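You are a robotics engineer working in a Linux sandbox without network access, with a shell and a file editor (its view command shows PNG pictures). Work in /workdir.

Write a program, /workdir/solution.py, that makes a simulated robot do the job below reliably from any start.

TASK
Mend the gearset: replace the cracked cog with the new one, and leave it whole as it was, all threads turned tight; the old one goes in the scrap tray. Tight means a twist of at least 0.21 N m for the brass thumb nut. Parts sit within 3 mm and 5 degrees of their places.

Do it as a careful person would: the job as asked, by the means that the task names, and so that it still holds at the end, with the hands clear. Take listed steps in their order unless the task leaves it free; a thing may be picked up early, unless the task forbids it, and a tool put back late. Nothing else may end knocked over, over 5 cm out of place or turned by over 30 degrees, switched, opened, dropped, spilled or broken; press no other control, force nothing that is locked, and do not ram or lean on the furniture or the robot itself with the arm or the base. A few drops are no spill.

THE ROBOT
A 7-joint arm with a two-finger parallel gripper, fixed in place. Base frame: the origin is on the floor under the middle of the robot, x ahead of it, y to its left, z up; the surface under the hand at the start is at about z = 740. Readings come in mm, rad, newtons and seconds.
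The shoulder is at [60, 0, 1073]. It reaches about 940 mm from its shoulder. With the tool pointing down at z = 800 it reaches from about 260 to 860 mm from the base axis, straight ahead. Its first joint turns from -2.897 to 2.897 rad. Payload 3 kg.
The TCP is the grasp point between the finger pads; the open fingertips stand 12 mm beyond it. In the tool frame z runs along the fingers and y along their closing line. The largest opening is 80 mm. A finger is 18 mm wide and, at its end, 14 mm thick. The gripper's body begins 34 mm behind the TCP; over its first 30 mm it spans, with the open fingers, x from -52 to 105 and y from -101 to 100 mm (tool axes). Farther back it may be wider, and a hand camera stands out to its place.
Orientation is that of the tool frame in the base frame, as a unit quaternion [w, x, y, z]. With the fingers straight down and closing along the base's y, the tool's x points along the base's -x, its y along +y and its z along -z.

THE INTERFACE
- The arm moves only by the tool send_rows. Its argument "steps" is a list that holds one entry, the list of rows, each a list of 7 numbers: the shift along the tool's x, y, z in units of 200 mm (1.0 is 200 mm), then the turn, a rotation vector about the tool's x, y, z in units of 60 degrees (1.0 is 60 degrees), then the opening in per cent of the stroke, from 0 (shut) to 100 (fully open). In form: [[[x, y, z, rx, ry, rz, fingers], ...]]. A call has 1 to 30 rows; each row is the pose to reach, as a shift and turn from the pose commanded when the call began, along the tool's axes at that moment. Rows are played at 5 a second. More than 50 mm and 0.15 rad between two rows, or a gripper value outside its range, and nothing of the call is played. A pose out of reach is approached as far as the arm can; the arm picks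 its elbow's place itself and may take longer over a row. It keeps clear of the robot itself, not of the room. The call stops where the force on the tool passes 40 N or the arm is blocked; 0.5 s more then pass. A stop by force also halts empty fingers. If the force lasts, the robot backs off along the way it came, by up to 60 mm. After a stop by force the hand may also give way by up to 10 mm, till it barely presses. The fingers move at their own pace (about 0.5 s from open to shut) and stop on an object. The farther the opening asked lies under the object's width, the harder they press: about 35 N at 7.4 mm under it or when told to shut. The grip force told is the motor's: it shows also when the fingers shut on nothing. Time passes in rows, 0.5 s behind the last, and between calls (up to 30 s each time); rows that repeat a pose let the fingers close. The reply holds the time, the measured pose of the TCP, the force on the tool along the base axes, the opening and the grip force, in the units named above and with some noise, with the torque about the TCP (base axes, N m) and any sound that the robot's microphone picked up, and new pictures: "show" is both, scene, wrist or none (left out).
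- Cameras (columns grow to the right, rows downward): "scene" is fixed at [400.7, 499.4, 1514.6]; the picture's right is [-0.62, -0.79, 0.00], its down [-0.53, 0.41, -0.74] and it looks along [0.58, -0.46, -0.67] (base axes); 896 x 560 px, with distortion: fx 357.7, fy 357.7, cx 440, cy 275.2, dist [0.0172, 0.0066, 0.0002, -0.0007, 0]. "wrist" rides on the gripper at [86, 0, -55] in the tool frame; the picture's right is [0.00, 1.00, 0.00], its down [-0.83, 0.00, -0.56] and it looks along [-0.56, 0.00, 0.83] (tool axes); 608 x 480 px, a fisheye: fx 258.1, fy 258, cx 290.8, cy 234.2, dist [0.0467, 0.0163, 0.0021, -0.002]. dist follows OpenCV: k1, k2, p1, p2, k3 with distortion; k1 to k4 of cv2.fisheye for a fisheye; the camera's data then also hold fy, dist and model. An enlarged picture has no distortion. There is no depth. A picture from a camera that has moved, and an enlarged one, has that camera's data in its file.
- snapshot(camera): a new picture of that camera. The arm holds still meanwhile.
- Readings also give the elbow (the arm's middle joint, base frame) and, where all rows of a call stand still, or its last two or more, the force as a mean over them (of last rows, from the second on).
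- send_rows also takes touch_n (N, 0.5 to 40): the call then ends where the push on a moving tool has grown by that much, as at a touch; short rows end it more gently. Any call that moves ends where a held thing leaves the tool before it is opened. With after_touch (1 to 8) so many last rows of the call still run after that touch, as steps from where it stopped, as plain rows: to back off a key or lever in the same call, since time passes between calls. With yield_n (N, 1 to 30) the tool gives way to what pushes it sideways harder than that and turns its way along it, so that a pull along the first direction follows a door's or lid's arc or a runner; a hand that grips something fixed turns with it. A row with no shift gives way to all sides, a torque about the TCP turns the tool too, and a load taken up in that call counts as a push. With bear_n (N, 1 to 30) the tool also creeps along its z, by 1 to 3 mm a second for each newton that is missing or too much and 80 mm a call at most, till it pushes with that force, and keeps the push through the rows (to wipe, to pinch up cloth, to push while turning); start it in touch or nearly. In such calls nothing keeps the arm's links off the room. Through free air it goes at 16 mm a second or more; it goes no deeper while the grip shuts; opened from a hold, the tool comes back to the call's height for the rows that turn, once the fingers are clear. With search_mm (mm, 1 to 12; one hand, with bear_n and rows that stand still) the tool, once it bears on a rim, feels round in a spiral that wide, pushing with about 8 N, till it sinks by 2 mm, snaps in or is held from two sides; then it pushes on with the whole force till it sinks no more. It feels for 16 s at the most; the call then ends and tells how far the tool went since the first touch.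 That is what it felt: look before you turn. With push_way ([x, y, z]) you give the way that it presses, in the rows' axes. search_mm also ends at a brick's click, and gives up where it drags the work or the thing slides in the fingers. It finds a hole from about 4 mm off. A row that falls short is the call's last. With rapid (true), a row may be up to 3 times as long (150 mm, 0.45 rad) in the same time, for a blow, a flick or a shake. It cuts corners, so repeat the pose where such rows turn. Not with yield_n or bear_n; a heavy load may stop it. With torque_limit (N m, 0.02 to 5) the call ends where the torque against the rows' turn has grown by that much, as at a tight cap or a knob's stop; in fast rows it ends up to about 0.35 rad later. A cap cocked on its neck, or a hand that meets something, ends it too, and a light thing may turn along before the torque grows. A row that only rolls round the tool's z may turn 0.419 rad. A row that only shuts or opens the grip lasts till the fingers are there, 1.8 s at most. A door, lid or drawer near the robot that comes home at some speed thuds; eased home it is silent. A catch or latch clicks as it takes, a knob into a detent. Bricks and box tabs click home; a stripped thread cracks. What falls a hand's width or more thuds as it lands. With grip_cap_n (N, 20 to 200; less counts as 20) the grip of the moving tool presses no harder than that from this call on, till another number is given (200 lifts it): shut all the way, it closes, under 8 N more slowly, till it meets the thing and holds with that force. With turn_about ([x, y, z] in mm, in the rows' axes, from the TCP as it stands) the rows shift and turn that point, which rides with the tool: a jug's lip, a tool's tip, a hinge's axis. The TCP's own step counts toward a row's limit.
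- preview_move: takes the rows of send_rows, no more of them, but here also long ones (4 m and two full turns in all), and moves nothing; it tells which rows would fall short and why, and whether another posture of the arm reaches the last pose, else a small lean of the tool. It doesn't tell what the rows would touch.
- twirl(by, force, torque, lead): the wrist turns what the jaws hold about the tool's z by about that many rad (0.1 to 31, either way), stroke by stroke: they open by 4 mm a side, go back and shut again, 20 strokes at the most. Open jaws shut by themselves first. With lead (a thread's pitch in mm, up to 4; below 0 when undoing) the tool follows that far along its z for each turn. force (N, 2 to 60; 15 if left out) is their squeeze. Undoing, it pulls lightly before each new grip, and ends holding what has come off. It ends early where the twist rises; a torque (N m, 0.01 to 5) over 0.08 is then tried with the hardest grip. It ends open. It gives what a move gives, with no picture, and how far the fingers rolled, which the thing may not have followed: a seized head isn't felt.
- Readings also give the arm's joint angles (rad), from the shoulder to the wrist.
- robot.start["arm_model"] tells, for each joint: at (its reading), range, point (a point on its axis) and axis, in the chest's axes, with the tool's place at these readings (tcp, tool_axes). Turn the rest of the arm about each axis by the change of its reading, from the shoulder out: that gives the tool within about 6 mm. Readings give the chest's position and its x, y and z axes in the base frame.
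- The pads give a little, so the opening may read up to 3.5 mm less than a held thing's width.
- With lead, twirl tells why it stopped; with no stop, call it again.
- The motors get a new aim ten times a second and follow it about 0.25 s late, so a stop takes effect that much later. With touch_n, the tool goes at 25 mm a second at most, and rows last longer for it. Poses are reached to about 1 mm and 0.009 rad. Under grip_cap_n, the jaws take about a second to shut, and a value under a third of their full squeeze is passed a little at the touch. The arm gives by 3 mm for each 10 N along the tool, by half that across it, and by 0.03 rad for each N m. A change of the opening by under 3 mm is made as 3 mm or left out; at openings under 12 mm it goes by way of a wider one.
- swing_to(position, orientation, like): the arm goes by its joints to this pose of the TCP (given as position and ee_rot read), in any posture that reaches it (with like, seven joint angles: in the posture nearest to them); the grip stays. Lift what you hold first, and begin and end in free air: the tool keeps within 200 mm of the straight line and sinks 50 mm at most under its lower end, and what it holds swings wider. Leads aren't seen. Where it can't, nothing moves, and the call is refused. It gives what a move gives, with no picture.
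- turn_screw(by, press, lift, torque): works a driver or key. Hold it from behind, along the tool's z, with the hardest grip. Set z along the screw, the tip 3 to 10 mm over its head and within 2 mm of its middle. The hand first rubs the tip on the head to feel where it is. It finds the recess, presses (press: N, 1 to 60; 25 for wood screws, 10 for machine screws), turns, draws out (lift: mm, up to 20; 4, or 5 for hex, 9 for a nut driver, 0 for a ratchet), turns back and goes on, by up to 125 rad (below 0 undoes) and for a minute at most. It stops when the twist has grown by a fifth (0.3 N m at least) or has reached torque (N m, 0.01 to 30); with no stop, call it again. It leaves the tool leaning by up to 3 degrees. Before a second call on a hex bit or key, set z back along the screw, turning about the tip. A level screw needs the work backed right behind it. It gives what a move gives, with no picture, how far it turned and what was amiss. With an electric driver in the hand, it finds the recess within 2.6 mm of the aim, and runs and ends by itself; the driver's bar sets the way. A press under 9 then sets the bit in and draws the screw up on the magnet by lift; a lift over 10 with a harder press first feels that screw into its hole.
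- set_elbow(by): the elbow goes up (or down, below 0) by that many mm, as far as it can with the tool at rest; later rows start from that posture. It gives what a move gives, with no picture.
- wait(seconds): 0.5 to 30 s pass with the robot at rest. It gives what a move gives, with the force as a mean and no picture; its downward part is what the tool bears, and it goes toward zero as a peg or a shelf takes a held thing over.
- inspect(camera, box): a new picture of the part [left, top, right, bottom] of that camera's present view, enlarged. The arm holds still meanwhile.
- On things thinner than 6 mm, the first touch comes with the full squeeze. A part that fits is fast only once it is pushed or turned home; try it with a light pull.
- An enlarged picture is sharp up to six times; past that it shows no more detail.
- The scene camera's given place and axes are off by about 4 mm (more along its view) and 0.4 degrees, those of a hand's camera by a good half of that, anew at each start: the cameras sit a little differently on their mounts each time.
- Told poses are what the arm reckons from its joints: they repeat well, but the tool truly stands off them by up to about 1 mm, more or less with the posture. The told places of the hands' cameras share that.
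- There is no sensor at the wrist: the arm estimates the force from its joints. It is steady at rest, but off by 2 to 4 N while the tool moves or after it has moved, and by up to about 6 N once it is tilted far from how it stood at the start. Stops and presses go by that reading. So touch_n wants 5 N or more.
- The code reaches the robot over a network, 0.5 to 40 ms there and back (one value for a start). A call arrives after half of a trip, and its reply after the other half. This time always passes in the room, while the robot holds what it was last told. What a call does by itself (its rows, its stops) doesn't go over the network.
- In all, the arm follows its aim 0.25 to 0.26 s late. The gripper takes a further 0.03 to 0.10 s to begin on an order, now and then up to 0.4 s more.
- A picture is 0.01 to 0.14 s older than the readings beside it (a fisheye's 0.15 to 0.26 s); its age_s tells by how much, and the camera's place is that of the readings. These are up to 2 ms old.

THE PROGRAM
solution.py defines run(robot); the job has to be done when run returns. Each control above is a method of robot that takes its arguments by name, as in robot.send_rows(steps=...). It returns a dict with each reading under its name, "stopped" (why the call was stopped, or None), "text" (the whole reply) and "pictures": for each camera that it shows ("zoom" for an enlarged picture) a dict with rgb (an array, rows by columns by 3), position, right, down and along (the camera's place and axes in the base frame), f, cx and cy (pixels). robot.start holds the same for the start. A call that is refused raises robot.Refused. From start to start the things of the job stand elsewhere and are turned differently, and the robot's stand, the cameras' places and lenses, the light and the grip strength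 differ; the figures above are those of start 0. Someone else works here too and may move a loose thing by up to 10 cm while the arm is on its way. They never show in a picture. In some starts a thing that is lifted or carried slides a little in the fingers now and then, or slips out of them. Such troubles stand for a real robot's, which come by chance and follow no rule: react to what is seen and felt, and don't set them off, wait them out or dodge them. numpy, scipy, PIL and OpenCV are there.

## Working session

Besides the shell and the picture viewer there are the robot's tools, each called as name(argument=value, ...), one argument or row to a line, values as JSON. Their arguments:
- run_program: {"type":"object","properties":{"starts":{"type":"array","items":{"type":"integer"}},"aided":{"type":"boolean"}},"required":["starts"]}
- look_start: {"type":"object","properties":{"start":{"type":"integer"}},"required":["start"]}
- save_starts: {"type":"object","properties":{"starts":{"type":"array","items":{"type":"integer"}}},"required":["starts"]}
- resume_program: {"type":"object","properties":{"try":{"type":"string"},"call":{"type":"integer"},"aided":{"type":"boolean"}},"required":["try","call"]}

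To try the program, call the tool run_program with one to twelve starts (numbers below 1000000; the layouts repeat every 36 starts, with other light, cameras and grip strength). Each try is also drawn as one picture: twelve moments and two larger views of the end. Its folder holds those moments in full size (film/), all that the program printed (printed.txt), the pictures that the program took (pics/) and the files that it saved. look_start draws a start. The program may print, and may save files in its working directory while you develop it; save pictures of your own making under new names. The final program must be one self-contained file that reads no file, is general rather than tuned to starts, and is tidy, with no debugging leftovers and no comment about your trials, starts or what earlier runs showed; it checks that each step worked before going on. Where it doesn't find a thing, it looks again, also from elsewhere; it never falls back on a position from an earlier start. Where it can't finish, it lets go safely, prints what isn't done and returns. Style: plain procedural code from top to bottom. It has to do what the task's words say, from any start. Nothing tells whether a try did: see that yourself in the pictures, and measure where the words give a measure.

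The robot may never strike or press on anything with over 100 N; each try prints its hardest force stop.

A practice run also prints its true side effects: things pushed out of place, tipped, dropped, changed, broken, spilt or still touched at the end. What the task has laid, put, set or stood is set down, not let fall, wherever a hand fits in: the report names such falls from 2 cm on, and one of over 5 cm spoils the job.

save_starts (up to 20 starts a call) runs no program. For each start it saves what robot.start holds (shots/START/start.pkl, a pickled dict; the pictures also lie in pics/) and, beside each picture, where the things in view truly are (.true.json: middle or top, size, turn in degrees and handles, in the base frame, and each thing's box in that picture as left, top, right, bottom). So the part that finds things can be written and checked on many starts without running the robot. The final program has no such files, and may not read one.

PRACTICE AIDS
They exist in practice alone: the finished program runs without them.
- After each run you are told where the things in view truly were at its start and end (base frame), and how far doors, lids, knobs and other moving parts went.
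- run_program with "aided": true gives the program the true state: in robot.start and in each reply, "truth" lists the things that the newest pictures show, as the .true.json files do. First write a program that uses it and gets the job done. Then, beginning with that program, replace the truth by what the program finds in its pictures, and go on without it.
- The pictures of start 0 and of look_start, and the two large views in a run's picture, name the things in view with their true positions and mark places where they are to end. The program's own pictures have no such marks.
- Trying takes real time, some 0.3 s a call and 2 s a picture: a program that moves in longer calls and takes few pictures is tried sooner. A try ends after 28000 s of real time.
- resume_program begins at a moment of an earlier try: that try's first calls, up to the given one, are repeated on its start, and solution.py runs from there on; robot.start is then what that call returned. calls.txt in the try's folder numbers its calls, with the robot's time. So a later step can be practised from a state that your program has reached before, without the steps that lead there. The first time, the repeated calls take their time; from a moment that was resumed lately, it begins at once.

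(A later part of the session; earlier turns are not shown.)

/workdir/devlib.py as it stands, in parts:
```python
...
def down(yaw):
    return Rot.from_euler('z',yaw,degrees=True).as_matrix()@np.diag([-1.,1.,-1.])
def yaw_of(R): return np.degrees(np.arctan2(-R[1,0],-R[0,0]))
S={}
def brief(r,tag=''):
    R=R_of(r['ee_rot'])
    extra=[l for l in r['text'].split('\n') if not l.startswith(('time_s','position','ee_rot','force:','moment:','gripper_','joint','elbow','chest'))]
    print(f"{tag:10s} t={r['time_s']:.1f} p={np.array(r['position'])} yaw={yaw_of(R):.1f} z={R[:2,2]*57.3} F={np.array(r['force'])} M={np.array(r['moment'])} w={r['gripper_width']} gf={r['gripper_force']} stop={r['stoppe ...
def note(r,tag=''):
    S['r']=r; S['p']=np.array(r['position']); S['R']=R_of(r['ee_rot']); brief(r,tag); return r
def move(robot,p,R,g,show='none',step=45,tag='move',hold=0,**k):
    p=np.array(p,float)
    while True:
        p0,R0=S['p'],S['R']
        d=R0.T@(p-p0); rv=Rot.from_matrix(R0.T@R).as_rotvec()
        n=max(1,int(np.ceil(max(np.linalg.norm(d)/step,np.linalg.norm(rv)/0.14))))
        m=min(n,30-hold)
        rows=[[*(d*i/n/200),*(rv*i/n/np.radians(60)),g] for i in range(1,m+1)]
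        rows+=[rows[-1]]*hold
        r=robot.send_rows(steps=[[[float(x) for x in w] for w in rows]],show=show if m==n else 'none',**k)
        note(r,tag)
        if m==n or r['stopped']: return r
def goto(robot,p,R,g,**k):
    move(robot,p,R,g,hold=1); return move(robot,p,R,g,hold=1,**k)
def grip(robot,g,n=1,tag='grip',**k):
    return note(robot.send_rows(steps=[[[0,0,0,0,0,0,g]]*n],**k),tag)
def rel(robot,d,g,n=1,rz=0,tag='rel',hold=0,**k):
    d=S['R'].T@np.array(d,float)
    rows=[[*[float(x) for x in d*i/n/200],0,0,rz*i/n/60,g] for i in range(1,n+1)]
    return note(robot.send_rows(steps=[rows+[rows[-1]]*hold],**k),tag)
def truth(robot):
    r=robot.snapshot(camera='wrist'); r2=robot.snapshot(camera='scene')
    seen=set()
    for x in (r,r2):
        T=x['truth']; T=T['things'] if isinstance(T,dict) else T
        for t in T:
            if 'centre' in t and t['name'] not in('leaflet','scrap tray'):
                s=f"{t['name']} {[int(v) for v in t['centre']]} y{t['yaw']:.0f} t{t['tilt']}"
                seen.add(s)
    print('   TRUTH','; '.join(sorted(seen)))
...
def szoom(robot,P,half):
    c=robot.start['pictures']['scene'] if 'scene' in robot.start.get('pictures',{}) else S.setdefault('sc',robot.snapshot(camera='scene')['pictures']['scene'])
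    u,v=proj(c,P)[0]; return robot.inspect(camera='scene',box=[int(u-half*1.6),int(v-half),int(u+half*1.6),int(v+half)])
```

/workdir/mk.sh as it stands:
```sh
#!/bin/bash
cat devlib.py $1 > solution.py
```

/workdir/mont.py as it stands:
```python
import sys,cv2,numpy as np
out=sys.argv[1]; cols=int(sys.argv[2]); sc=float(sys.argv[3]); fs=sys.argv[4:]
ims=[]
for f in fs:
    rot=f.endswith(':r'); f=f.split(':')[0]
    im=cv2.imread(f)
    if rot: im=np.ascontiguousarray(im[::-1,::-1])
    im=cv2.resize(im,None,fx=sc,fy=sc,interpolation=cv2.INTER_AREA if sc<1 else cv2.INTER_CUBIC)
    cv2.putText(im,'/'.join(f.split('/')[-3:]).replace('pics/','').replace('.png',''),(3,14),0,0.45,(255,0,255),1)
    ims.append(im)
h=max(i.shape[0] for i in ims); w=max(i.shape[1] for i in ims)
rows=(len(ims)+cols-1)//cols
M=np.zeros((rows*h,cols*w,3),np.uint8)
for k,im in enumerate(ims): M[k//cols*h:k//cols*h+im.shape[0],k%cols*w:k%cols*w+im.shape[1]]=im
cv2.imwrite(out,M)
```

run_program(
  starts=[0],
  aided=true,
)

```text
start 0: the program ran to its end; ended at 213 s after 46 calls; force stops 0; side effects: none; picture: runs/004_start0/film.png
truly, at the start (base frame, mm): ring gear middle [635.0, 95.0, 762.0], turned -90.0 degrees; sun gear middle [635.0, 95.0, 792.0], turned -90.0 degrees; cog middle [440.0, 137.0, 756.0], turned -131.0 degrees; cog middle [657.0, 57.0, 770.0], turned -60.0 degrees; cog middle [657.0, 133.0, 770.0], turned 60.0 degrees; clear guard middle [635.0, 95.0, 801.0], turned -90.0 degrees; brass thumb nut middle [635.0, 199.0, 803.0], turned -90.0 degrees; brass thumb nut middle [635.0, -9.0, 803.0], turned -90.0 degrees; red hand knob middle [635.0, 95.0, 823.0], turned -90.0 degrees; cracked cog middle [591.0, 95.0, 770.0], turned 180.0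 degrees; scrap tray top [641.0, -261.0, 744.0], turned -73.0 degrees; scrap tray middle [641.0, -261.0, 755.0], turned -73.0 degrees; leaflet middle [858.0, 73.0, 873.0], turned -91.0 degrees
truly, at the end (base frame, mm): ring gear middle [635.0, 95.0, 762.0], turned -90.0 degrees; sun gear middle [635.0, 95.0, 792.0], turned -90.0 degrees; cog middle [440.0, 137.0, 756.0], turned -131.0 degrees; cog middle [657.0, 57.0, 770.0], turned -60.0 degrees; cog middle [657.0, 133.0, 770.0], turned 60.0 degrees; clear guard middle [635.0, 95.0, 801.0], turned -90.0 degrees; brass thumb nut middle [635.0, 199.0, 803.0], turned -90.0 degrees; brass thumb nut middle [635.0, -9.0, 810.0], turned 174.0 degrees; red hand knob middle [480.0, -21.0, 748.0], turned -84.0 degrees; cracked cog middle [591.0, 95.0, 770.0], turned 180.0 degrees; leaflet middle [858.0, 73.0, 873.0], turned -91.0 degrees
led': -12.008, 'strokes': 5}
   TRUTH brass thumb nut [635, -9, 805] y-123 t0; brass thumb nut [635, 199, 803] y-90 t0; clear guard [635, 95, 801] y-90 t0; cog [440, 137, 756] y-131 t0; cog [657, 133, 770] y60 t0; cog [657, 57, 770] y-60 t0; cracked cog [591, 95, 770] y180 t0; red hand knob [480, -21, 748] y-84 t0; ring gear [635, 95, 762] y-90 t0; sun gear [635, 95, 792] y-90 t0
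twirl      t=148.7 p=[635.4  -9.9 814.3] yaw=115.5 z=[-0.85 -0.28] F=[ 0.2 -2.8 -0.2] M=[ 0.19  0.07 -0.1 ] w=44.9 gf=0.2 stop=None mean force: [0.23, -2.86, -0.17] | fingers rolled: -12.008 | strokes: 5
{'stopped': None, 'time_s': 148.7, 'position': [635.4, -9.9, 814.3], 'ee_rot': [0.006, 0.846, -0.534, -0.005], 'force': [0.2, -2.8, -0.2], 'mean force': [0.23, -2.86, -0.17], 'moment': [0.19, 0.07, -0.1], 'gripper_width': 44.9, 'gripper_force': 0.2, 'joint angles': [-0.417, 0.543, 0.389, 2.094, -0.374, 0.586, -1.777], 'elbow': [282.0, -64.1, 1303.8], 'chest position': [-0.1, -0.0, 1073.0], 'chest axes': [[1.0, 0.0, 0.0], [0.0, 1.0, 0.0], [0.0, 0.0, 1.0]], 'fingers rolled': -12.008, 'strokes': 5}
   TRUTH brass thumb nut [635, -9, 808] y-155 t0; brass thumb nut [635, 199, 803] y-90 t0; clear guard [635, 95, 801] y-90 t0; cog [440, 137, 756] y-131 t0; cog [657, 133, 770] y60 t0; cog [657, 57, 770] y-60 t0; cracked cog [591, 95, 770] y180 t0; red hand knob [480, -21, 748] y-84 t0; ring gear [635, 95, 762] y-90 t0; sun gear [635, 95, 792] y-90 t0
twirl      t=212.9 p=[635.5  -9.4 816.2] yaw=83.4 z=[-0.51 -0.46] F=[-0.1 -0.2  0.3] M=[-0.04 -0.02 -0.18] w=44.9 gf=0.0 stop=None mean force: [-0.07, -0.18, 0.28] | fingers rolled: -12.008 | strokes: 6
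{'stopped': None, 'time_s': 212.9, 'position': [635.5, -9.4, 816.2], 'ee_rot': [-0.006, -0.665, 0.747, 0.0], 'force': [-0.1, -0.2, 0.3], 'mean force': [-0.07, -0.18, 0.28], 'moment': [-0.04, -0.02, -0.18], 'gripper_width': 44.9, 'gripper_force': 0.0, 'joint angles': [-0.307, 0.515, 0.281, 2.105, -0.274, 0.565, -1.283], 'elbow': [281.0, -46.0, 1309.1], 'chest position': [-0.1, -0.0, 1073.0], 'chest axes': [[1.0, 0.0, 0.0], [0.0, 1.0, 0.0], [0.0, 0.0, 1.0]], 'fingers rolled': -12.008, 'strokes': 6}
   TRUTH brass thumb nut [635, -9, 810] y174 t0; brass thumb nut [635, 199, 803] y-90 t0; clear guard [635, 95, 801] y-90 t0; cog [440, 137, 756] y-131 t0; cog [657, 133, 770] y60 t0; cog [657, 57, 770] y-60 t0; cracked cog [591, 95, 770] y180 t0; red hand knob [480, -21, 748] y-84 t0; ring gear [635, 95, 762] y-90 t0; sun gear [635, 95, 792] y-90 t0
```

```bash
cd /workdir; cut -c1-260 runs/004_start0/printed.txt | grep -v "^{" | head -50; ls runs/004_start0/pics | grep png | tr '\n' ' '
```

```text
           t=0.0 p=[ 532.3  -65.3 1071.1] yaw=-0.1 z=[ 0.11 -0.  ] F=[0. 0. 0.] M=[0. 0. 0.] w=80.0 gf=0.0 stop=None 
move       t=1.9 p=[634.4  95.6 879.5] yaw=-0.0 z=[0. 0.] F=[-0.3 -0.2 -1.9] M=[-0.09  0.   -0.09] w=80.0 gf=0.1 stop=None 
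wait       t=3.4 p=[634.3  95.5 879.5] yaw=-0.1 z=[ 0.11 -0.  ] F=[-0.4 -0.3 -1.9] M=[-0.08  0.01 -0.05] w=80.0 gf=0.1 stop=None mean force: [-0.38, -0.31, -1.89]
wait       t=4.9 p=[634.3  95.5 879.5] yaw=-0.1 z=[ 0.11 -0.  ] F=[-0.4 -0.3 -1.9] M=[-0.09  0.   -0.06] w=80.0 gf=0.1 stop=None mean force: [-0.38, -0.32, -1.89]
move       t=5.6 p=[635.1  94.7 880.7] yaw=-0.1 z=[ 0.11 -0.  ] F=[-0.2 -0.3 -1.4] M=[-0.06  0.04 -0.05] w=80.0 gf=0.0 stop=None 
move       t=6.5 p=[635.   94.9 878.9] yaw=0.2 z=[-0.23  0.23] F=[ 0.4 -1.5 -0.3] M=[ 0.07  0.08 -0.04] w=80.0 gf=0.0 stop=None 
move       t=7.6 p=[635.1  95.3 826.9] yaw=0.3 z=[ 0.   -0.11] F=[ 0.6 -2.3 -0.7] M=[ 0.24  0.02 -0.03] w=80.0 gf=0.1 stop=None 
move       t=8.5 p=[635.3  95.3 825.9] yaw=-0.2 z=[-0.   -0.11] F=[ 1.  -2.7  0.2] M=[0.22 0.07 0.  ] w=80.0 gf=0.0 stop=None 
grip       t=9.8 p=[635.3  95.1 825.9] yaw=-0.2 z=[-0.   -0.11] F=[ 1.2 -2.7 -0.1] M=[ 0.22  0.13 -0.02] w=50.8 gf=35.1 stop=None mean force: [1.18, -2.8, 0.01]
rel        t=10.9 p=[634.9  94.9 826.8] yaw=-0.2 z=[-0.   -0.23] F=[ 0.6 -3.3 -2.9] M=[0.22 0.16 0.01] w=50.8 gf=35.0 stop=None mean force: [1.02, -3.22, -2.6]
rel        t=12.2 p=[635.   95.2 830.3] yaw=-0.2 z=[-0.   -0.11] F=[ 0.  -1.1  0.8] M=[ 0.13  0.11 -0.09] w=50.8 gf=34.7 stop=None mean force: [1.12, -2.21, -3.7] | heard: pop
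rel        t=13.3 p=[635.   94.9 831.7] yaw=-0.2 z=[-0.   -0.23] F=[0.1 0.1 0.6] M=[ 0.01  0.09 -0.15] w=50.8 gf=35.1 stop=None mean force: [0.06, 0.07, 0.72]
rel        t=14.4 p=[634.9  95.3 833.6] yaw=-0.2 z=[-0.   -0.23] F=[ 0.5 -0.5 -0.2] M=[-0.01  0.05 -0.11] w=50.8 gf=34.9 stop=None mean force: [0.48, -0.51, -0.13]
rel        t=15.6 p=[635.   95.1 835.4] yaw=-0.2 z=[-0.   -0.23] F=[ 0.5 -0.8 -0.5] M=[ 0.03  0.04 -0.16] w=50.8 gf=35.1 stop=None mean force: [0.51, -0.68, -0.38]
rel        t=16.7 p=[634.9  95.  837.8] yaw=-0.2 z=[-0.   -0.23] F=[ 1.6  0.  -0.3] M=[-0.01  0.17 -0.14] w=50.8 gf=35.2 stop=None mean force: [1.52, 0.06, -0.32]
rel        t=17.8 p=[634.9  95.  839.9] yaw=-0.2 z=[-0.   -0.23] F=[0.7 0.  0. ] M=[-0.01  0.06 -0.13] w=50.8 gf=35.0 stop=None mean force: [0.74, 0.03, -0.01]
rel        t=18.9 p=[634.9  95.1 841.6] yaw=-0.2 z=[-0.   -0.23] F=[-0.3 -0.1 -1.4] M=[-0.02 -0.09 -0.08] w=50.8 gf=35.1 stop=None mean force: [-0.29, -0.07, -1.35]
rel        t=20.0 p=[634.9  95.  843.4] yaw=-0.2 z=[-0.   -0.23] F=[ 0.  -1.1 -1.6] M=[ 0.09 -0.06 -0.17] w=50.8 gf=35.2 stop=None mean force: [-0.05, -1.09, -1.51]
rel        t=21.1 p=[634.8  95.1 845.6] yaw=-0.2 z=[-0.   -0.23] F=[ 0.4 -0.8 -1.9] M=[ 0.07  0.01 -0.14] w=50.8 gf=35.5 stop=None mean force: [0.34, -0.76, -1.86]
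rel        t=22.0 p=[635.1  95.  885.8] yaw=-0.2 z=[-0.   -0.11] F=[ 0.3 -0.9 -0.6] M=[ 0.13  0.07 -0.12] w=50.5 gf=33.7 stop=None 
   TRUTH brass thumb nut [635, -9, 803] y-90 t0; brass thumb nut [635, 199, 803] y-90 t0; clear guard [635, 95, 801] y-90 t0; cog [440, 137, 756] y-131 t0; cog [657, 133, 770] y60 t0; cog [657, 57, 770] y-60 t0; cracked cog [591, 95, 770] y180 t0; red hand kno
move       t=23.8 p=[479.5 -20.2 869.9] yaw=-0.2 z=[-0.12 -0.23] F=[ 0.2 -1.3 -0.3] M=[ 0.1   0.18 -0.16] w=50.5 gf=33.8 stop=None 
move       t=24.7 p=[480.3 -19.3 869.7] yaw=0.3 z=[0.34 0.23] F=[-0.5 -1.5  0.3] M=[ 0.19  0.01 -0.11] w=50.5 gf=34.5 stop=None 
move       t=26.0 p=[479.2 -20.7 765.7] yaw=-0.2 z=[-0.23  0.23] F=[-0.7 -2.   0. ] M=[ 0.32 -0.06 -0.01] w=50.5 gf=34.2 stop=None 
move       t=27.0 p=[480.4 -20.4 764.5] yaw=-0.2 z=[ 0.23 -0.12] F=[-0.7 -1.8 -0.6] M=[ 0.21 -0.05 -0.08] w=50.5 gf=34.2 stop=None 
rel        t=29.1 p=[480.1 -20.1 752.7] yaw=-0.1 z=[0. 0.] F=[-0.7 -0.9  0.2] M=[ 0.04 -0.01 -0.03] w=50.5 gf=34.0 stop=stopped in row 8: the force on the tool changed by as much as was asked; the commanded pose now lies on the row's line, as far along as the 
grip       t=30.2 p=[480.4 -20.4 752.9] yaw=-0.1 z=[-0.11 -0.34] F=[ 1.2 -3.1  0.7] M=[ 0.21  0.18 -0.01] w=80.0 gf=0.1 stop=None mean force: [0.82, -3.05, 0.9]
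rel        t=31.4 p=[479.8 -19.3 882.4] yaw=-0.1 z=[-0.   -0.34] F=[ 0.7 -1.  -0.1] M=[ 0.11  0.17 -0.12] w=80.0 gf=0.0 stop=None 
   TRUTH brass thumb nut [635, -9, 803] y-90 t0; brass thumb nut [635, 199, 803] y-90 t0; clear guard [635, 95, 801] y-90 t0; cog [440, 137, 756] y-131 t0; cog [657, 133, 770] y60 t0; cog [657, 57, 770] y-60 t0; cracked cog [591, 95, 770] y180 t0; red hand kno
move       t=32.9 p=[635.1  -9.9 869.9] yaw=-0.0 z=[0. 0.] F=[ 0.8  0.  -0.1] M=[-0.06  0.01  0.  ] w=48.1 gf=0.0 stop=None 
move       t=33.8 p=[635.1  -8.4 869.9] yaw=-0.1 z=[ 0.11 -0.  ] F=[0.8 0.  0. ] M=[ 0.03 -0.06 -0.08] w=48.1 gf=0.1 stop=None 
move       t=35.0 p=[634.9  -8.8 809.4] yaw=0.5 z=[-0.11 -0.  ] F=[-0.5 -2.4  0.6] M=[ 0.35 -0.01 -0.1 ] w=48.1 gf=0.1 stop=None 
move       t=35.9 p=[634.9  -8.8 809.5] yaw=-0.0 z=[-0.11  0.  ] F=[-0.2 -2.4  0.5] M=[ 0.32  0.05 -0.13] w=48.1 gf=0.0 stop=None 
grip       t=37.2 p=[634.9  -9.6 809.4] yaw=-0.1 z=[-0.11  0.  ] F=[-0.2 -4.   0.1] M=[ 0.3   0.06 -0.15] w=28.7 gf=35.0 stop=None mean force: [-0.17, -3.33, 0.19]
twirl      t=87.3 p=[634.8  -9.2 811.6] yaw=147.8 z=[-0.49 -0.46] F=[ 0.7 -0.2  1.2] M=[ 0.09  0.1  -0.03] w=44.9 gf=0.1 stop=None mean force: [0.69, -0.2, 1.19] | fingers rolled: -12.008 | strokes: 5
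   TRUTH brass thumb nut [635, -9, 805] y-123 t0; brass thumb nut [635, 199, 803] y-90 t0; clear guard [635, 95, 801] y-90 t0; cog [440, 137, 756] y-131 t0; cog [657, 133, 770] y60 t0; cog [657, 57, 770] y-60 t0; cracked cog [591, 95, 770] y180 t0; red hand kn
twirl      t=148.7 p=[635.4  -9.9 814.3] yaw=115.5 z=[-0.85 -0.28] F=[ 0.2 -2.8 -0.2] M=[ 0.19  0.07 -0.1 ] w=44.9 gf=0.2 stop=None mean force: [0.23, -2.86, -0.17] | fingers rolled: -12.008 | strokes: 5
   TRUTH brass thumb nut [635, -9, 808] y-155 t0; brass thumb nut [635, 199, 803] y-90 t0; clear guard [635, 95, 801] y-90 t0; cog [440, 137, 756] y-131 t0; cog [657, 133, 770] y60 t0; cog [657, 57, 770] y-60 t0; cracked cog [591, 95, 770] y180 t0; red hand kn
twirl      t=212.9 p=[635.5  -9.4 816.2] yaw=83.4 z=[-0.51 -0.46] F=[-0.1 -0.2  0.3] M=[-0.04 -0.02 -0.18] w=44.9 gf=0.0 stop=None mean force: [-0.07, -0.18, 0.28] | fingers rolled: -12.008 | strokes: 6
   TRUTH brass thumb nut [635, -9, 810] y174 t0; brass thumb nut [635, 199, 803] y-90 t0; clear guard [635, 95, 801] y-90 t0; cog [440, 137, 756] y-131 t0; cog [657, 133, 770] y60 t0; cog [657, 57, 770] y-60 t0; cracked cog [591, 95, 770] y180 t0; red hand kno
000_scene.png 000_wrist.png 008_wrist.png 009_wrist.png 022_wrist.png 024_wrist.png 025_scene.png 026_zoom.png 035_wrist.png 036_scene.png 040_wrist.png 041_wrist.png 045_wrist.png 046_scene.png 049_wrist.png 050_scene.png 053_wrist.png 054_scene.png 055_zoom.png 
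```

```bash
cd /workdir && sed -i 's/def brief(r,tag=.*/def brief(r,tag=""):/' devlib.py && python3 - <<'E'
s=open('/workdir/devlib.py').read()
s=s.replace("stop={r['stopped']}\"","stop={(r['stopped'] or '')[:70]}\"").replace("'joint','elbow','chest'))]","'joint','elbow','chest','mean force','stopped'))]")
s=s.replace("""if 'centre' in t and t['name'] not in('leaflet','scrap tray'):""","""if 'centre' in t and (only is None or any(o in t['name'] for o in only)):""").replace("def truth(robot):","def truth(robot,only=None):")
s=s.replace("    move(robot,p,R,g,hold=1); return","    move(robot,p,R,g,hold=1,tag=None); return").replace("brief(r,tag); return r","tag is not None and brief(r,tag); return r")
open('/workdir/devlib.py','w').write(s)
E
cat > e2.py <<'E'
def park(robot,xy,z,R):
    goto(robot,[*xy,880],R,0)
    goto(robot,[*xy,z+10],R,0)
    rel(robot,[0,0,-20],0,n=10,touch_n=5)
    grip(robot,70,n=2); rel(robot,[0,0,130],70,n=3)
def run(robot):
    note(robot.start)
    C=np.array([635,95.])
    for i in range(4):
        r=note(robot.twirl(by=-6,force=30,lead=-1.25),'twirl'); truth(robot,['nut'])
        if r['gripper_force']>5: break
    rel(robot,[0,0,50],0,n=3,show='wrist'); truth(robot,['nut'])
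    robot.inspect(camera='wrist',box=[215,260,365,410])
    park(robot,[480,-100],755,down(0))
    goto(robot,[635,199,880],down(0),60)
    goto(robot,[635,199,809],down(0),60)
    for i in range(4):
        r=note(robot.twirl(by=-31,force=30,lead=-1.25),'twirl'); truth(robot,['nut'])
        if r['gripper_force']>5: break
    rel(robot,[0,0,50],0,n=3,show='wrist'); truth(robot,['nut'])
    park(robot,[480,40],755,down(0))
    goto(robot,[*C,900],down(0),70,show='wrist')
    robot.inspect(camera='wrist',box=[120,100,460,340])
    szoom(robot,[*C,790],55)
    goto(robot,[*C,810],down(0),70,show='wrist')
    grip(robot,0,n=3)
    for i in range(4): rel(robot,[0,0,5],0,n=2)
    rel(robot,[0,0,50],0,n=3,show='wrist'); truth(robot,['guard'])
    szoom(robot,[*C,850],70)
E
./mk.sh e2.py
```

```text
(no output)
```

resume_program(
  try="runs/004_start0",
  call=43,
  aided=true,
)

```text
start 0: the program ran to its end; ended at 263 s after 57 calls; force stops 0; side effects: none; picture: runs/005_start0/film.png
truly, at the start (base frame, mm): ring gear middle [635.0, 95.0, 762.0], turned -90.0 degrees; sun gear middle [635.0, 95.0, 792.0], turned -90.0 degrees; cog middle [440.0, 137.0, 756.0], turned -131.0 degrees; cog middle [657.0, 57.0, 770.0], turned -60.0 degrees; cog middle [657.0, 133.0, 770.0], turned 60.0 degrees; clear guard middle [635.0, 95.0, 801.0], turned -90.0 degrees; brass thumb nut middle [635.0, 199.0, 803.0], turned -90.0 degrees; brass thumb nut middle [635.0, -9.0, 803.0], turned -90.0 degrees; red hand knob middle [635.0, 95.0, 823.0], turned -90.0 degrees; cracked cog middle [591.0, 95.0, 770.0], turned 180.0 degrees; scrap tray top [641.0, -261.0, 744.0], turned -73.0 degrees; scrap tray middle [641.0, -261.0, 755.0], turned -73.0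 degrees; leaflet middle [858.0, 73.0, 873.0], turned -91.0 degrees
truly, at the end (base frame, mm): ring gear middle [635.0, 95.0, 762.0], turned -90.0 degrees; sun gear middle [635.0, 95.0, 792.0], turned -90.0 degrees; cog middle [440.0, 137.0, 756.0], turned -131.0 degrees; cog middle [657.0, 57.0, 770.0], turned -60.0 degrees; cog middle [657.0, 133.0, 770.0], turned 60.0 degrees; clear guard middle [635.0, 95.0, 801.0], turned -90.0 degrees; brass thumb nut middle [635.0, 199.0, 803.0], turned -90.0 degrees; brass thumb nut middle [603.0, -29.0, 762.0], turned -10.0 degrees; red hand knob middle [480.0, -21.0, 748.0], turned -84.0 degrees; cracked cog middle [591.0, 95.0, 770.0], turned 180.0 degrees; scrap tray top [641.0, -261.0, 744.0], turned -73.0 degrees
y-10 t0; brass thumb nut [635, 199, 803] y-90 t0
move       t=247.0 p=[ 599.8  -24.5 1030.7] yaw=-105.5 z=[-0.5  -0.67] F=[ 0.7 -2.1  1.4] M=[ 0.37  0.04 -0.03] w=0.0 gf=0.1 stop= out of reach, approached as far as the arm can: row 1 (row 1: joint 2, 7 at its end (1 is at the shoulder); short by 13.0 mm and 0.122 rad)
move       t=248.4 p=[ 597.7  -21.7 1028.2] yaw=-105.6 z=[-0.5  -0.67] F=[ 0.1 -1.1 -1.1] M=[ 0.22 -0.11 -0.03] w=0.0 gf=0.0 stop= out of reach, approached as far as the arm can: row 1 (row 1: joint 2, 7 at its end (1 is at the shoulder); short by 20.0 mm and 0.122 rad)
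rel        t=250.9 p=[ 597.9  -21.5 1008.7] yaw=-105.7 z=[-0.41 -0.6 ] F=[-0.1  0.4  0.1] M=[0.05 0.05 0.1 ] w=0.0 gf=0.0 stop= 
grip       t=252.2 p=[ 597.8  -21.3 1008.8] yaw=-105.7 z=[-0.41 -0.6 ] F=[0.1 0.3 0.2] M=[0.04 0.01 0.09] w=56.3 gf=0.2 stop= 
rel        t=253.4 p=[ 598.2  -21.1 1138.9] yaw=-105.5 z=[-0.48 -0.51] F=[ 0.7 -2.4 -1.7] M=[ 0.22 -0.03 -0.04] w=56.3 gf=0.1 stop= 
move       t=254.9 p=[ 597.9  -19.5 1135.2] yaw=-104.0 z=[-0.35 -0.85] F=[ 1.  -1.2 -0.2] M=[ 0.04  0.06 -0.11] w=56.3 gf=0.1 stop= out of reach, approached as far as the arm can: row 1 (row 1: joint 2, 7 at its end (1 is at the shoulder); short by 20.0 mm and 0.14 rad)
move       t=256.5 p=[ 597.9  -19.6 1135.2] yaw=-104.0 z=[-0.35 -0.85] F=[ 1.  -1.2 -0.2] M=[ 0.03  0.08 -0.11] w=56.3 gf=0.2 stop= out of reach, approached as far as the arm can: row 1 (row 1: joint 2, 7 at its end (1 is at the shoulder); short by 27.0 mm and 0.14 rad)
grip       t=257.8 p=[ 597.9  -19.6 1135.2] yaw=-104.0 z=[-0.35 -0.85] F=[ 1.  -1.2 -0.2] M=[ 0.02  0.08 -0.11] w=0.0 gf=27.5 stop= 
rel        t=258.7 p=[ 597.9  -19.4 1140. ] yaw=-103.9 z=[-0.35 -0.86] F=[-0.4 -1.  -0.7] M=[-0.01 -0.07 -0.12] w=0.0 gf=27.2 stop= 
rel        t=259.6 p=[ 598.   -19.7 1144.7] yaw=-104.0 z=[-0.33 -0.69] F=[ 0.4  0.4 -1.6] M=[-0.16 -0.03 -0.02] w=0.0 gf=26.9 stop= 
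rel        t=260.5 p=[ 598.2  -19.5 1150. ] yaw=-103.9 z=[-0.35 -0.86] F=[0.3 1.4 0. ] M=[-0.15 -0.01 -0.09] w=0.0 gf=27.4 stop= 
rel        t=261.4 p=[ 597.8  -20.  1154.8] yaw=-103.9 z=[-0.35 -0.86] F=[ 0.   1.6 -0.7] M=[-0.24 -0.1  -0.13] w=0.0 gf=27.4 stop= 
rel        t=262.6 p=[ 597.6  -20.6 1195.8] yaw=-104.5 z=[-0.51 -0.83] F=[-0.8  0.5 -0.9] M=[-0.2  -0.16 -0.13] w=0.0 gf=27.1 stop= out of reach, approached as far as the arm can: row 3 (row 3: joint 2, 7 at its end (1 is at the shoulder); short by 10.0 mm and 0.017 rad)
   TRUTH clear guard [635, 95, 801] y-90 t0
```

```bash
cd /workdir; cut -c1-300 runs/005_start0/printed.txt | head -12; ls runs/005_start0/pics | grep png | tr '\n' ' '; tail -32 runs/005_start0/calls.txt | head -22
```

```text
           t=212.9 p=[635.3  -9.5 816. ] yaw=83.4 z=[-0.51 -0.46] F=[-0.1 -0.2  0.3] M=[-0.04 -0.02 -0.18] w=44.9 gf=0.1 stop= fingers rolled: -12.008 | strokes: 6
twirl      t=221.6 p=[635.7  -8.8 821. ] yaw=-136.6 z=[-0.58 -0.72] F=[ 0.8  0.1 -1.6] M=[-0.13  0.07 -0.06] w=29.0 gf=26.7 stop=it has come off its thread and is still held fingers rolled: -2.443 | strokes: 2
   TRUTH brass thumb nut [635, -9, 815] y-46 t1; brass thumb nut [635, 199, 803] y-90 t0
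rel        t=222.7 p=[635.3  -9.2 871.1] yaw=-136.6 z=[-0.62 -0.62] F=[-0.5 -1.3 -0.1] M=[ 0.08  0.04 -0.08] w=28.7 gf=34.6 stop= 
   TRUTH brass thumb nut [635, -9, 865] y-46 t1; brass thumb nut [635, 199, 803] y-90 t0
move       t=225.4 p=[603.1 -28.4 873.7] yaw=-107.5 z=[-0.49 -0.5 ] F=[-0.8 -1.3 -0.8] M=[0.1  0.05 0.05] w=28.7 gf=34.7 stop= out of reach, approached as far as the arm can: row 1 (row 1: joint 7 at its end (1 is at the shoulder); short by 10.0 mm and 0.14 rad)
move       t=226.8 p=[603.1 -28.4 873.7] yaw=-107.5 z=[-0.49 -0.5 ] F=[-0.8 -1.3 -0.8] M=[0.1  0.05 0.05] w=28.7 gf=34.5 stop= out of reach, approached as far as the arm can: row 1 (row 1: joint 7 at its end (1 is at the shoulder); short by 13.0 mm and 0.14 rad)
rel        t=229.3 p=[603.  -28.6 853.5] yaw=-107.5 z=[-0.49 -0.5 ] F=[ 1.6 -2.7  0.6] M=[0.34 0.26 0.2 ] w=28.7 gf=33.8 stop= 
grip       t=230.4 p=[603.  -28.6 853.3] yaw=-107.5 z=[-0.49 -0.5 ] F=[ 1.4 -2.7  1.3] M=[0.33 0.24 0.18] w=55.7 gf=0.1 stop= 
rel        t=231.5 p=[602.2 -28.8 984. ] yaw=-107.5 z=[-0.39 -0.43] F=[-1.1 -1.2 -1.2] M=[ 0.06 -0.18 -0.19] w=55.7 gf=0.1 stop= 
move       t=233.5 p=[602.6 -26.  982.5] yaw=-106.6 z=[-0.51 -0.66] F=[-0.1 -0.7 -1.6] M=[-0.04  0.08  0.06] w=47.6 gf=0.1 stop= out of reach, approached as far as the arm can: row 1 (row 1: joint 2, 7 at its end (1 is at the shoulder); short by 18.0 mm and 0.14 rad)
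move       t=234.9 p=[602.6 -26.1 982.5] yaw=-106.6 z=[-0.51 -0.66] F=[ 0.  -0.7 -1.6] M=[-0.01  0.1   0.07] w=47.6 gf=0.0 stop= out of reach, approached as far as the arm can: row 1 (row 1: joint 2, 7 at its end (1 is at the shoulder); short by 20.0 mm and 0.14 rad)
055_wrist.png 056_scene.png 057_wrist.png 058_wrist.png 059_scene.png 060_zoom.png 074_wrist.png 075_scene.png 077_wrist.png 078_scene.png 080_wrist.png 081_scene.png 083_wrist.png 084_scene.png 085_wrist.png 086_wrist.png 087_scene.png 096_wrist.png 097_zoom.png 098_scene.png 099_zoom.png 101_wrist.png 107_wrist.png 108_wrist.png 109_scene.png 110_scene.png 111_zoom.png 69 242.3 s snapshot
70 242.3 s snapshot
71 244.3 s twirl
72 244.3 s snapshot
73 244.3 s snapshot
74 245.5 s send_rows
75 245.5 s snapshot
76 245.5 s snapshot
77 246.3 s send_rows
78 247.0 s send_rows
79 247.7 s send_rows
80 248.4 s send_rows
81 250.9 s send_rows
82 252.2 s send_rows
83 253.4 s send_rows
84 254.2 s send_rows
85 254.9 s send_rows
86 255.0 s inspect
87 255.0 s snapshot
88 255.0 s inspect
89 255.7 s send_rows
90 256.5 s send_rows
```

```bash
cd /workdir && python3 - <<'E'
s=open('/workdir/devlib.py').read()
a=s.index('def move('); b=s.index('def goto(')
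s=s[:a]+'''def cyaw():
    r=S['r']; y=yaw_of(S['R']); ref=np.degrees(np.arctan2(S['p'][1],S['p'][0]-60)-r['joint angles'][6])
    return y+360*round((ref-y)/360)
def move(robot,p,yaw,g,show='none',step=45,tag='move',hold=0,**k):
    p=np.array(p,float)
    while True:
        p0,R0=S['p'],S['R']; y0=cyaw()
        n=max(1,int(np.ceil(max(np.linalg.norm(p-p0)/step,abs(yaw-y0)/7.5))))
        m=min(n,30-hold,22)
        rows=[]
        for i in range(1,m+1):
            d=R0.T@(p-p0)*i/n; rv=Rot.from_matrix(R0.T@down(y0+(yaw-y0)*i/n)).as_rotvec()
            rows.append([*(d/200),*(rv/np.radians(60)),g])
        rows+=[rows[-1]]*hold
        r=robot.send_rows(steps=[[[float(x) for x in w] for w in rows]],show=show if m==n else 'none',**k)
        note(r,tag)
        if r['stopped'] and 'reach' in r['stopped']: raise Exception(r['stopped'])
        if m==n or r['stopped']: return r
'''+s[b:]
open('/workdir/devlib.py','w').write(s)
E
sed -i 's/down(0)/0/g' e2.py; python3 - <<'E'
s=open('/workdir/e2.py').read()
a=s.index("    for i in range(4):\n        r=note(robot.twirl(by=-6"); b=s.index("    rel(robot,[0,0,50]")
open('/workdir/e2.py','w').write(s[:a]+s[b:])
E
./mk.sh e2.py; sed -n 42,50p runs/005_start0/calls.txt
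```

```text
42 148.7 s snapshot
43 212.9 s twirl
44 221.6 s twirl
45 221.6 s snapshot
46 221.6 s snapshot
47 222.7 s send_rows
48 222.8 s snapshot
49 222.8 s snapshot
50 222.8 s inspect
```

resume_program(
  try="runs/005_start0",
  call=44,
  aided=true,
)

```text
start 0: the program ran to its end; ended at 468 s after 53 calls; force stops 0; side effects: planet guard is still touched; picture: runs/006_start0/film.png
truly, at the start (base frame, mm): ring gear middle [635.0, 95.0, 762.0], turned -90.0 degrees; sun gear middle [635.0, 95.0, 792.0], turned -90.0 degrees; cog middle [440.0, 137.0, 756.0], turned -131.0 degrees; cog middle [657.0, 57.0, 770.0], turned -60.0 degrees; cog middle [657.0, 133.0, 770.0], turned 60.0 degrees; clear guard middle [635.0, 95.0, 801.0], turned -90.0 degrees; brass thumb nut middle [635.0, 199.0, 803.0], turned -90.0 degrees; brass thumb nut middle [635.0, -9.0, 803.0], turned -90.0 degrees; red hand knob middle [635.0, 95.0, 823.0], turned -90.0 degrees; cracked cog middle [591.0, 95.0, 770.0], turned 180.0 degrees; scrap tray top [641.0, -261.0, 744.0], turned -73.0 degrees; scrap tray middle [641.0, -261.0, 755.0], turned -73.0 degrees; leaflet middle [858.0, 73.0, 873.0], turned -91.0 degrees
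truly, at the end (base frame, mm): ring gear middle [635.0, 95.0, 762.0], turned -90.0 degrees; sun gear middle [635.0, 95.0, 792.0], turned -90.0 degrees; cog middle [440.0, 137.0, 756.0], turned -131.0 degrees; cog middle [657.0, 57.0, 770.0], turned -60.0 degrees; cog middle [657.0, 133.0, 770.0], turned 60.0 degrees; clear guard middle [635.0, 95.0, 866.0], turned -90.0 degrees; brass thumb nut middle [480.0, 40.0, 748.0], turned 82.0 degrees; brass thumb nut middle [480.0, -99.0, 748.0], turned 90.0 degrees; red hand knob middle [481.0, -30.0, 748.0], turned -82.0 degrees; cracked cog middle [591.0, 95.0, 770.0], turned 180.0 degrees; scrap tray top [641.0, -261.0, 744.0], turned -73.0 degrees; leaflet middle [858.0, 73.0, 873.0], turned -91.0 degrees; scrap tray middle [641.0, -261.0, 755.0], turned -73.0 degrees
14.1] yaw=-118.5 z=[0.18 0.37] F=[-0.3 -0.5 -0.3] M=[-0.09 -0.17 -0.09] w=44.9 gf=0.0 stop= fingers rolled: -15.708 | strokes: 6
   TRUTH brass thumb nut [480, -99, 748] y90 t0; brass thumb nut [635, 199, 809] y-30 t0
twirl      t=439.8 p=[634.5 198.1 821. ] yaw=-118.6 z=[0.3  0.18] F=[-0.3 -0.5 -0.1] M=[ 0.11 -0.12 -0.05] w=29.0 gf=27.0 stop=it has come off its thread and is still held fingers rolled: -12.566 | strokes: 5
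   TRUTH brass thumb nut [480, -99, 748] y90 t0; brass thumb nut [635, 199, 815] y-31 t1
rel        t=441.0 p=[634.4 197.5 871.2] yaw=-118.6 z=[0.3  0.18] F=[-1.  -1.4  0.4] M=[ 0.15 -0.1  -0.15] w=28.7 gf=34.6 stop= 
   TRUTH brass thumb nut [480, -99, 748] y90 t0; brass thumb nut [635, 198, 866] y-31 t1
move       t=450.0 p=[480.2  40.5 880.3] yaw=0.1 z=[-0.23 -0.11] F=[-0.3 -0.5 -0.1] M=[-0.03 -0.15 -0.03] w=28.4 gf=33.5 stop= 
move       t=452.3 p=[480.7  40.1 765.2] yaw=0.1 z=[-0.23 -0.11] F=[1.2 0.9 0.9] M=[-0.2   0.06 -0.04] w=28.4 gf=33.5 stop= 
rel        t=454.3 p=[481.   40.  753.9] yaw=0.1 z=[-0.23 -0.11] F=[ 0.2 -0.6 -0.1] M=[ 0.04 -0.02  0.05] w=28.4 gf=34.0 stop=stopped in row 8: the force on the tool changed by as much as was aske 
grip       t=455.4 p=[481.   39.9 753.9] yaw=0.1 z=[-0.23 -0.11] F=[ 0.2 -0.5 -0.1] M=[ 0.06 -0.02  0.06] w=55.4 gf=0.0 stop= 
rel        t=456.7 p=[479.7  39.6 884.3] yaw=0.1 z=[0.11 0.  ] F=[-0.3 -0.3 -0.9] M=[ 0.07  0.03 -0.24] w=55.4 gf=0.2 stop= 
move       t=459.1 p=[635.6  95.6 900.5] yaw=0.1 z=[ 0.11 -0.11] F=[-0.3 -0.5  1.2] M=[-0.13 -0.02 -0.08] w=55.4 gf=0.1 stop= 
move       t=461.4 p=[635.   95.  809.7] yaw=-0.3 z=[ 0.11 -0.  ] F=[ 0.4 -0.3  0. ] M=[ 0.07  0.07 -0.03] w=55.4 gf=0.0 stop= 
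grip       t=462.7 p=[635.5  94.2 809.8] yaw=-0.3 z=[ 0.11 -0.  ] F=[0.  0.3 0.2] M=[ 0.    0.03 -0.05] w=37.7 gf=35.0 stop= 
rel        t=463.6 p=[635.6  94.4 815. ] yaw=-0.3 z=[ 0.11 -0.  ] F=[-0.5  0.6  0.5] M=[-0.07  0.07 -0.22] w=38.3 gf=0.0 stop= 
rel        t=464.6 p=[635.7  94.2 819.5] yaw=-0.3 z=[ 0.11 -0.  ] F=[ 0.3 -0.3 -1.3] M=[ 0.01  0.19 -0.13] w=37.7 gf=34.6 stop= 
rel        t=465.5 p=[635.4  94.  824.6] yaw=-0.3 z=[ 0.11 -0.  ] F=[ 1.7 -0.6 -2.3] M=[-0.02  0.25 -0.12] w=37.7 gf=35.3 stop= 
rel        t=466.4 p=[635.4  94.2 829.6] yaw=-0.3 z=[ 0.11 -0.  ] F=[ 0.2  0.  -2.2] M=[-0.07  0.05 -0.11] w=37.7 gf=35.2 stop= 
rel        t=467.5 p=[635.1  94.3 879.2] yaw=-0.5 z=[0. 0.] F=[ 0.7 -1.2 -2.2] M=[-0.02  0.14 -0.14] w=37.7 gf=35.0 stop= 
   TRUTH clear guard [635, 95, 866] y-90 t0
```

```bash
cd /workdir; cut -c1-250 runs/006_start0/printed.txt | head -16; ls runs/006_start0/pics | grep png | tr '\n' ' '
```

```text
           t=221.6 p=[635.6  -9.  820.9] yaw=-136.6 z=[-0.58 -0.72] F=[ 0.8  0.1 -1.6] M=[-0.13  0.07 -0.06] w=29.0 gf=26.9 stop=it has come off its thread and is still held fingers rolled: -2.443 | strokes: 2
rel        t=222.8 p=[635.7  -8.8 871.6] yaw=-136.6 z=[-0.58 -0.72] F=[-1.2 -0.9  0.6] M=[ 0.02 -0.05 -0.1 ] w=28.7 gf=34.6 stop= 
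   TRUTH brass thumb nut [635, -9, 866] y-46 t1; brass thumb nut [635, 199, 803] y-90 t0
move       t=231.7 p=[ 479.9 -100.1  880. ] yaw=-0.0 z=[-0.23  0.  ] F=[-0.6 -0.8  0.7] M=[ 0.13  0.   -0.13] w=28.7 gf=34.9 stop= 
move       t=233.9 p=[480.6 -99.9 764.7] yaw=-0.0 z=[-0.23  0.  ] F=[ 0.8 -0.6 -0.3] M=[-0.12  0.1   0.09] w=28.7 gf=34.6 stop= 
rel        t=235.9 p=[480.  -99.2 754.1] yaw=-0.0 z=[-0.11  0.  ] F=[ 0.  -1.   0.2] M=[ 0.11 -0.01  0.11] w=28.7 gf=34.5 stop=stopped in row 7: the force on the tool changed by as much as was aske 
grip       t=237.0 p=[480.1 -99.2 754.1] yaw=-0.0 z=[-0.11  0.  ] F=[ 0.4 -1.1 -0.2] M=[ 0.08 -0.01  0.1 ] w=55.7 gf=0.1 stop= 
rel        t=238.1 p=[480.1 -99.3 884. ] yaw=-0.0 z=[0.   0.11] F=[-0.5 -1.2  0.4] M=[ 0.04 -0.11 -0.12] w=55.7 gf=0.1 stop= 
move       t=241.5 p=[635.1 198.8 880.3] yaw=0.2 z=[0.11 0.23] F=[ 0.4 -1.8  0. ] M=[ 0.11 -0.04 -0.05] w=47.8 gf=0.1 stop= 
move       t=243.5 p=[634.9 198.7 808.6] yaw=0.1 z=[-0.23  0.11] F=[-1.  -1.4  0.5] M=[ 0.09 -0.09 -0.26] w=47.8 gf=0.1 stop= 
twirl      t=308.7 p=[635.1 198.4 811. ] yaw=-119.1 z=[ 0.43 -0.28] F=[ 0.7 -0.2  1.1] M=[ 0.09  0.02 -0.03] w=44.9 gf=0.0 stop= fingers rolled: -16.755 | strokes: 6
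   TRUTH brass thumb nut [480, -99, 748] y90 t0; brass thumb nut [635, 199, 806] y150 t0
twirl      t=381.2 p=[635.5 198.8 814.1] yaw=-118.5 z=[0.18 0.37] F=[-0.3 -0.5 -0.3] M=[-0.09 -0.17 -0.09] w=44.9 gf=0.0 stop= fingers rolled: -15.708 | strokes: 6
   TRUTH brass thumb nut [480, -99, 748] y90 t0; brass thumb nut [635, 199, 809] y-30 t0
twirl      t=439.8 p=[634.5 198.1 821. ] yaw=-118.6 z=[0.3  0.18] F=[-0.3 -0.5 -0.1] M=[ 0.11 -0.12 -0.05] w=29.0 gf=27.0 stop=it has come off its thread and is still held fingers rolled: -12.566 | strokes: 5
   TRUTH brass thumb nut [480, -99, 748] y90 t0; brass thumb nut [635, 199, 815] y-31 t1
056_wrist.png 057_wrist.png 058_scene.png 059_zoom.png 075_wrist.png 076_scene.png 079_wrist.png 080_scene.png 083_wrist.png 084_scene.png 085_wrist.png 086_wrist.png 087_scene.png 097_wrist.png 098_zoom.png 099_scene.png 100_zoom.png 102_wrist.png 108_wrist.png 109_wrist.png 110_scene.png 111_scene.png 112_zoom.png 
```

```bash
cd /workdir && P=runs/006_start0/pics; python3 mont.py tmp/m.png 3 0.8 $P/056_wrist.png $P/059_zoom.png $P/097_wrist.png $P/098_zoom.png $P/102_wrist.png $P/108_wrist.png; python3 mont.py tmp/m2.png 2 1 $P/100_zoom.png $P/112_zoom.png
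```

```text
(no output)
```

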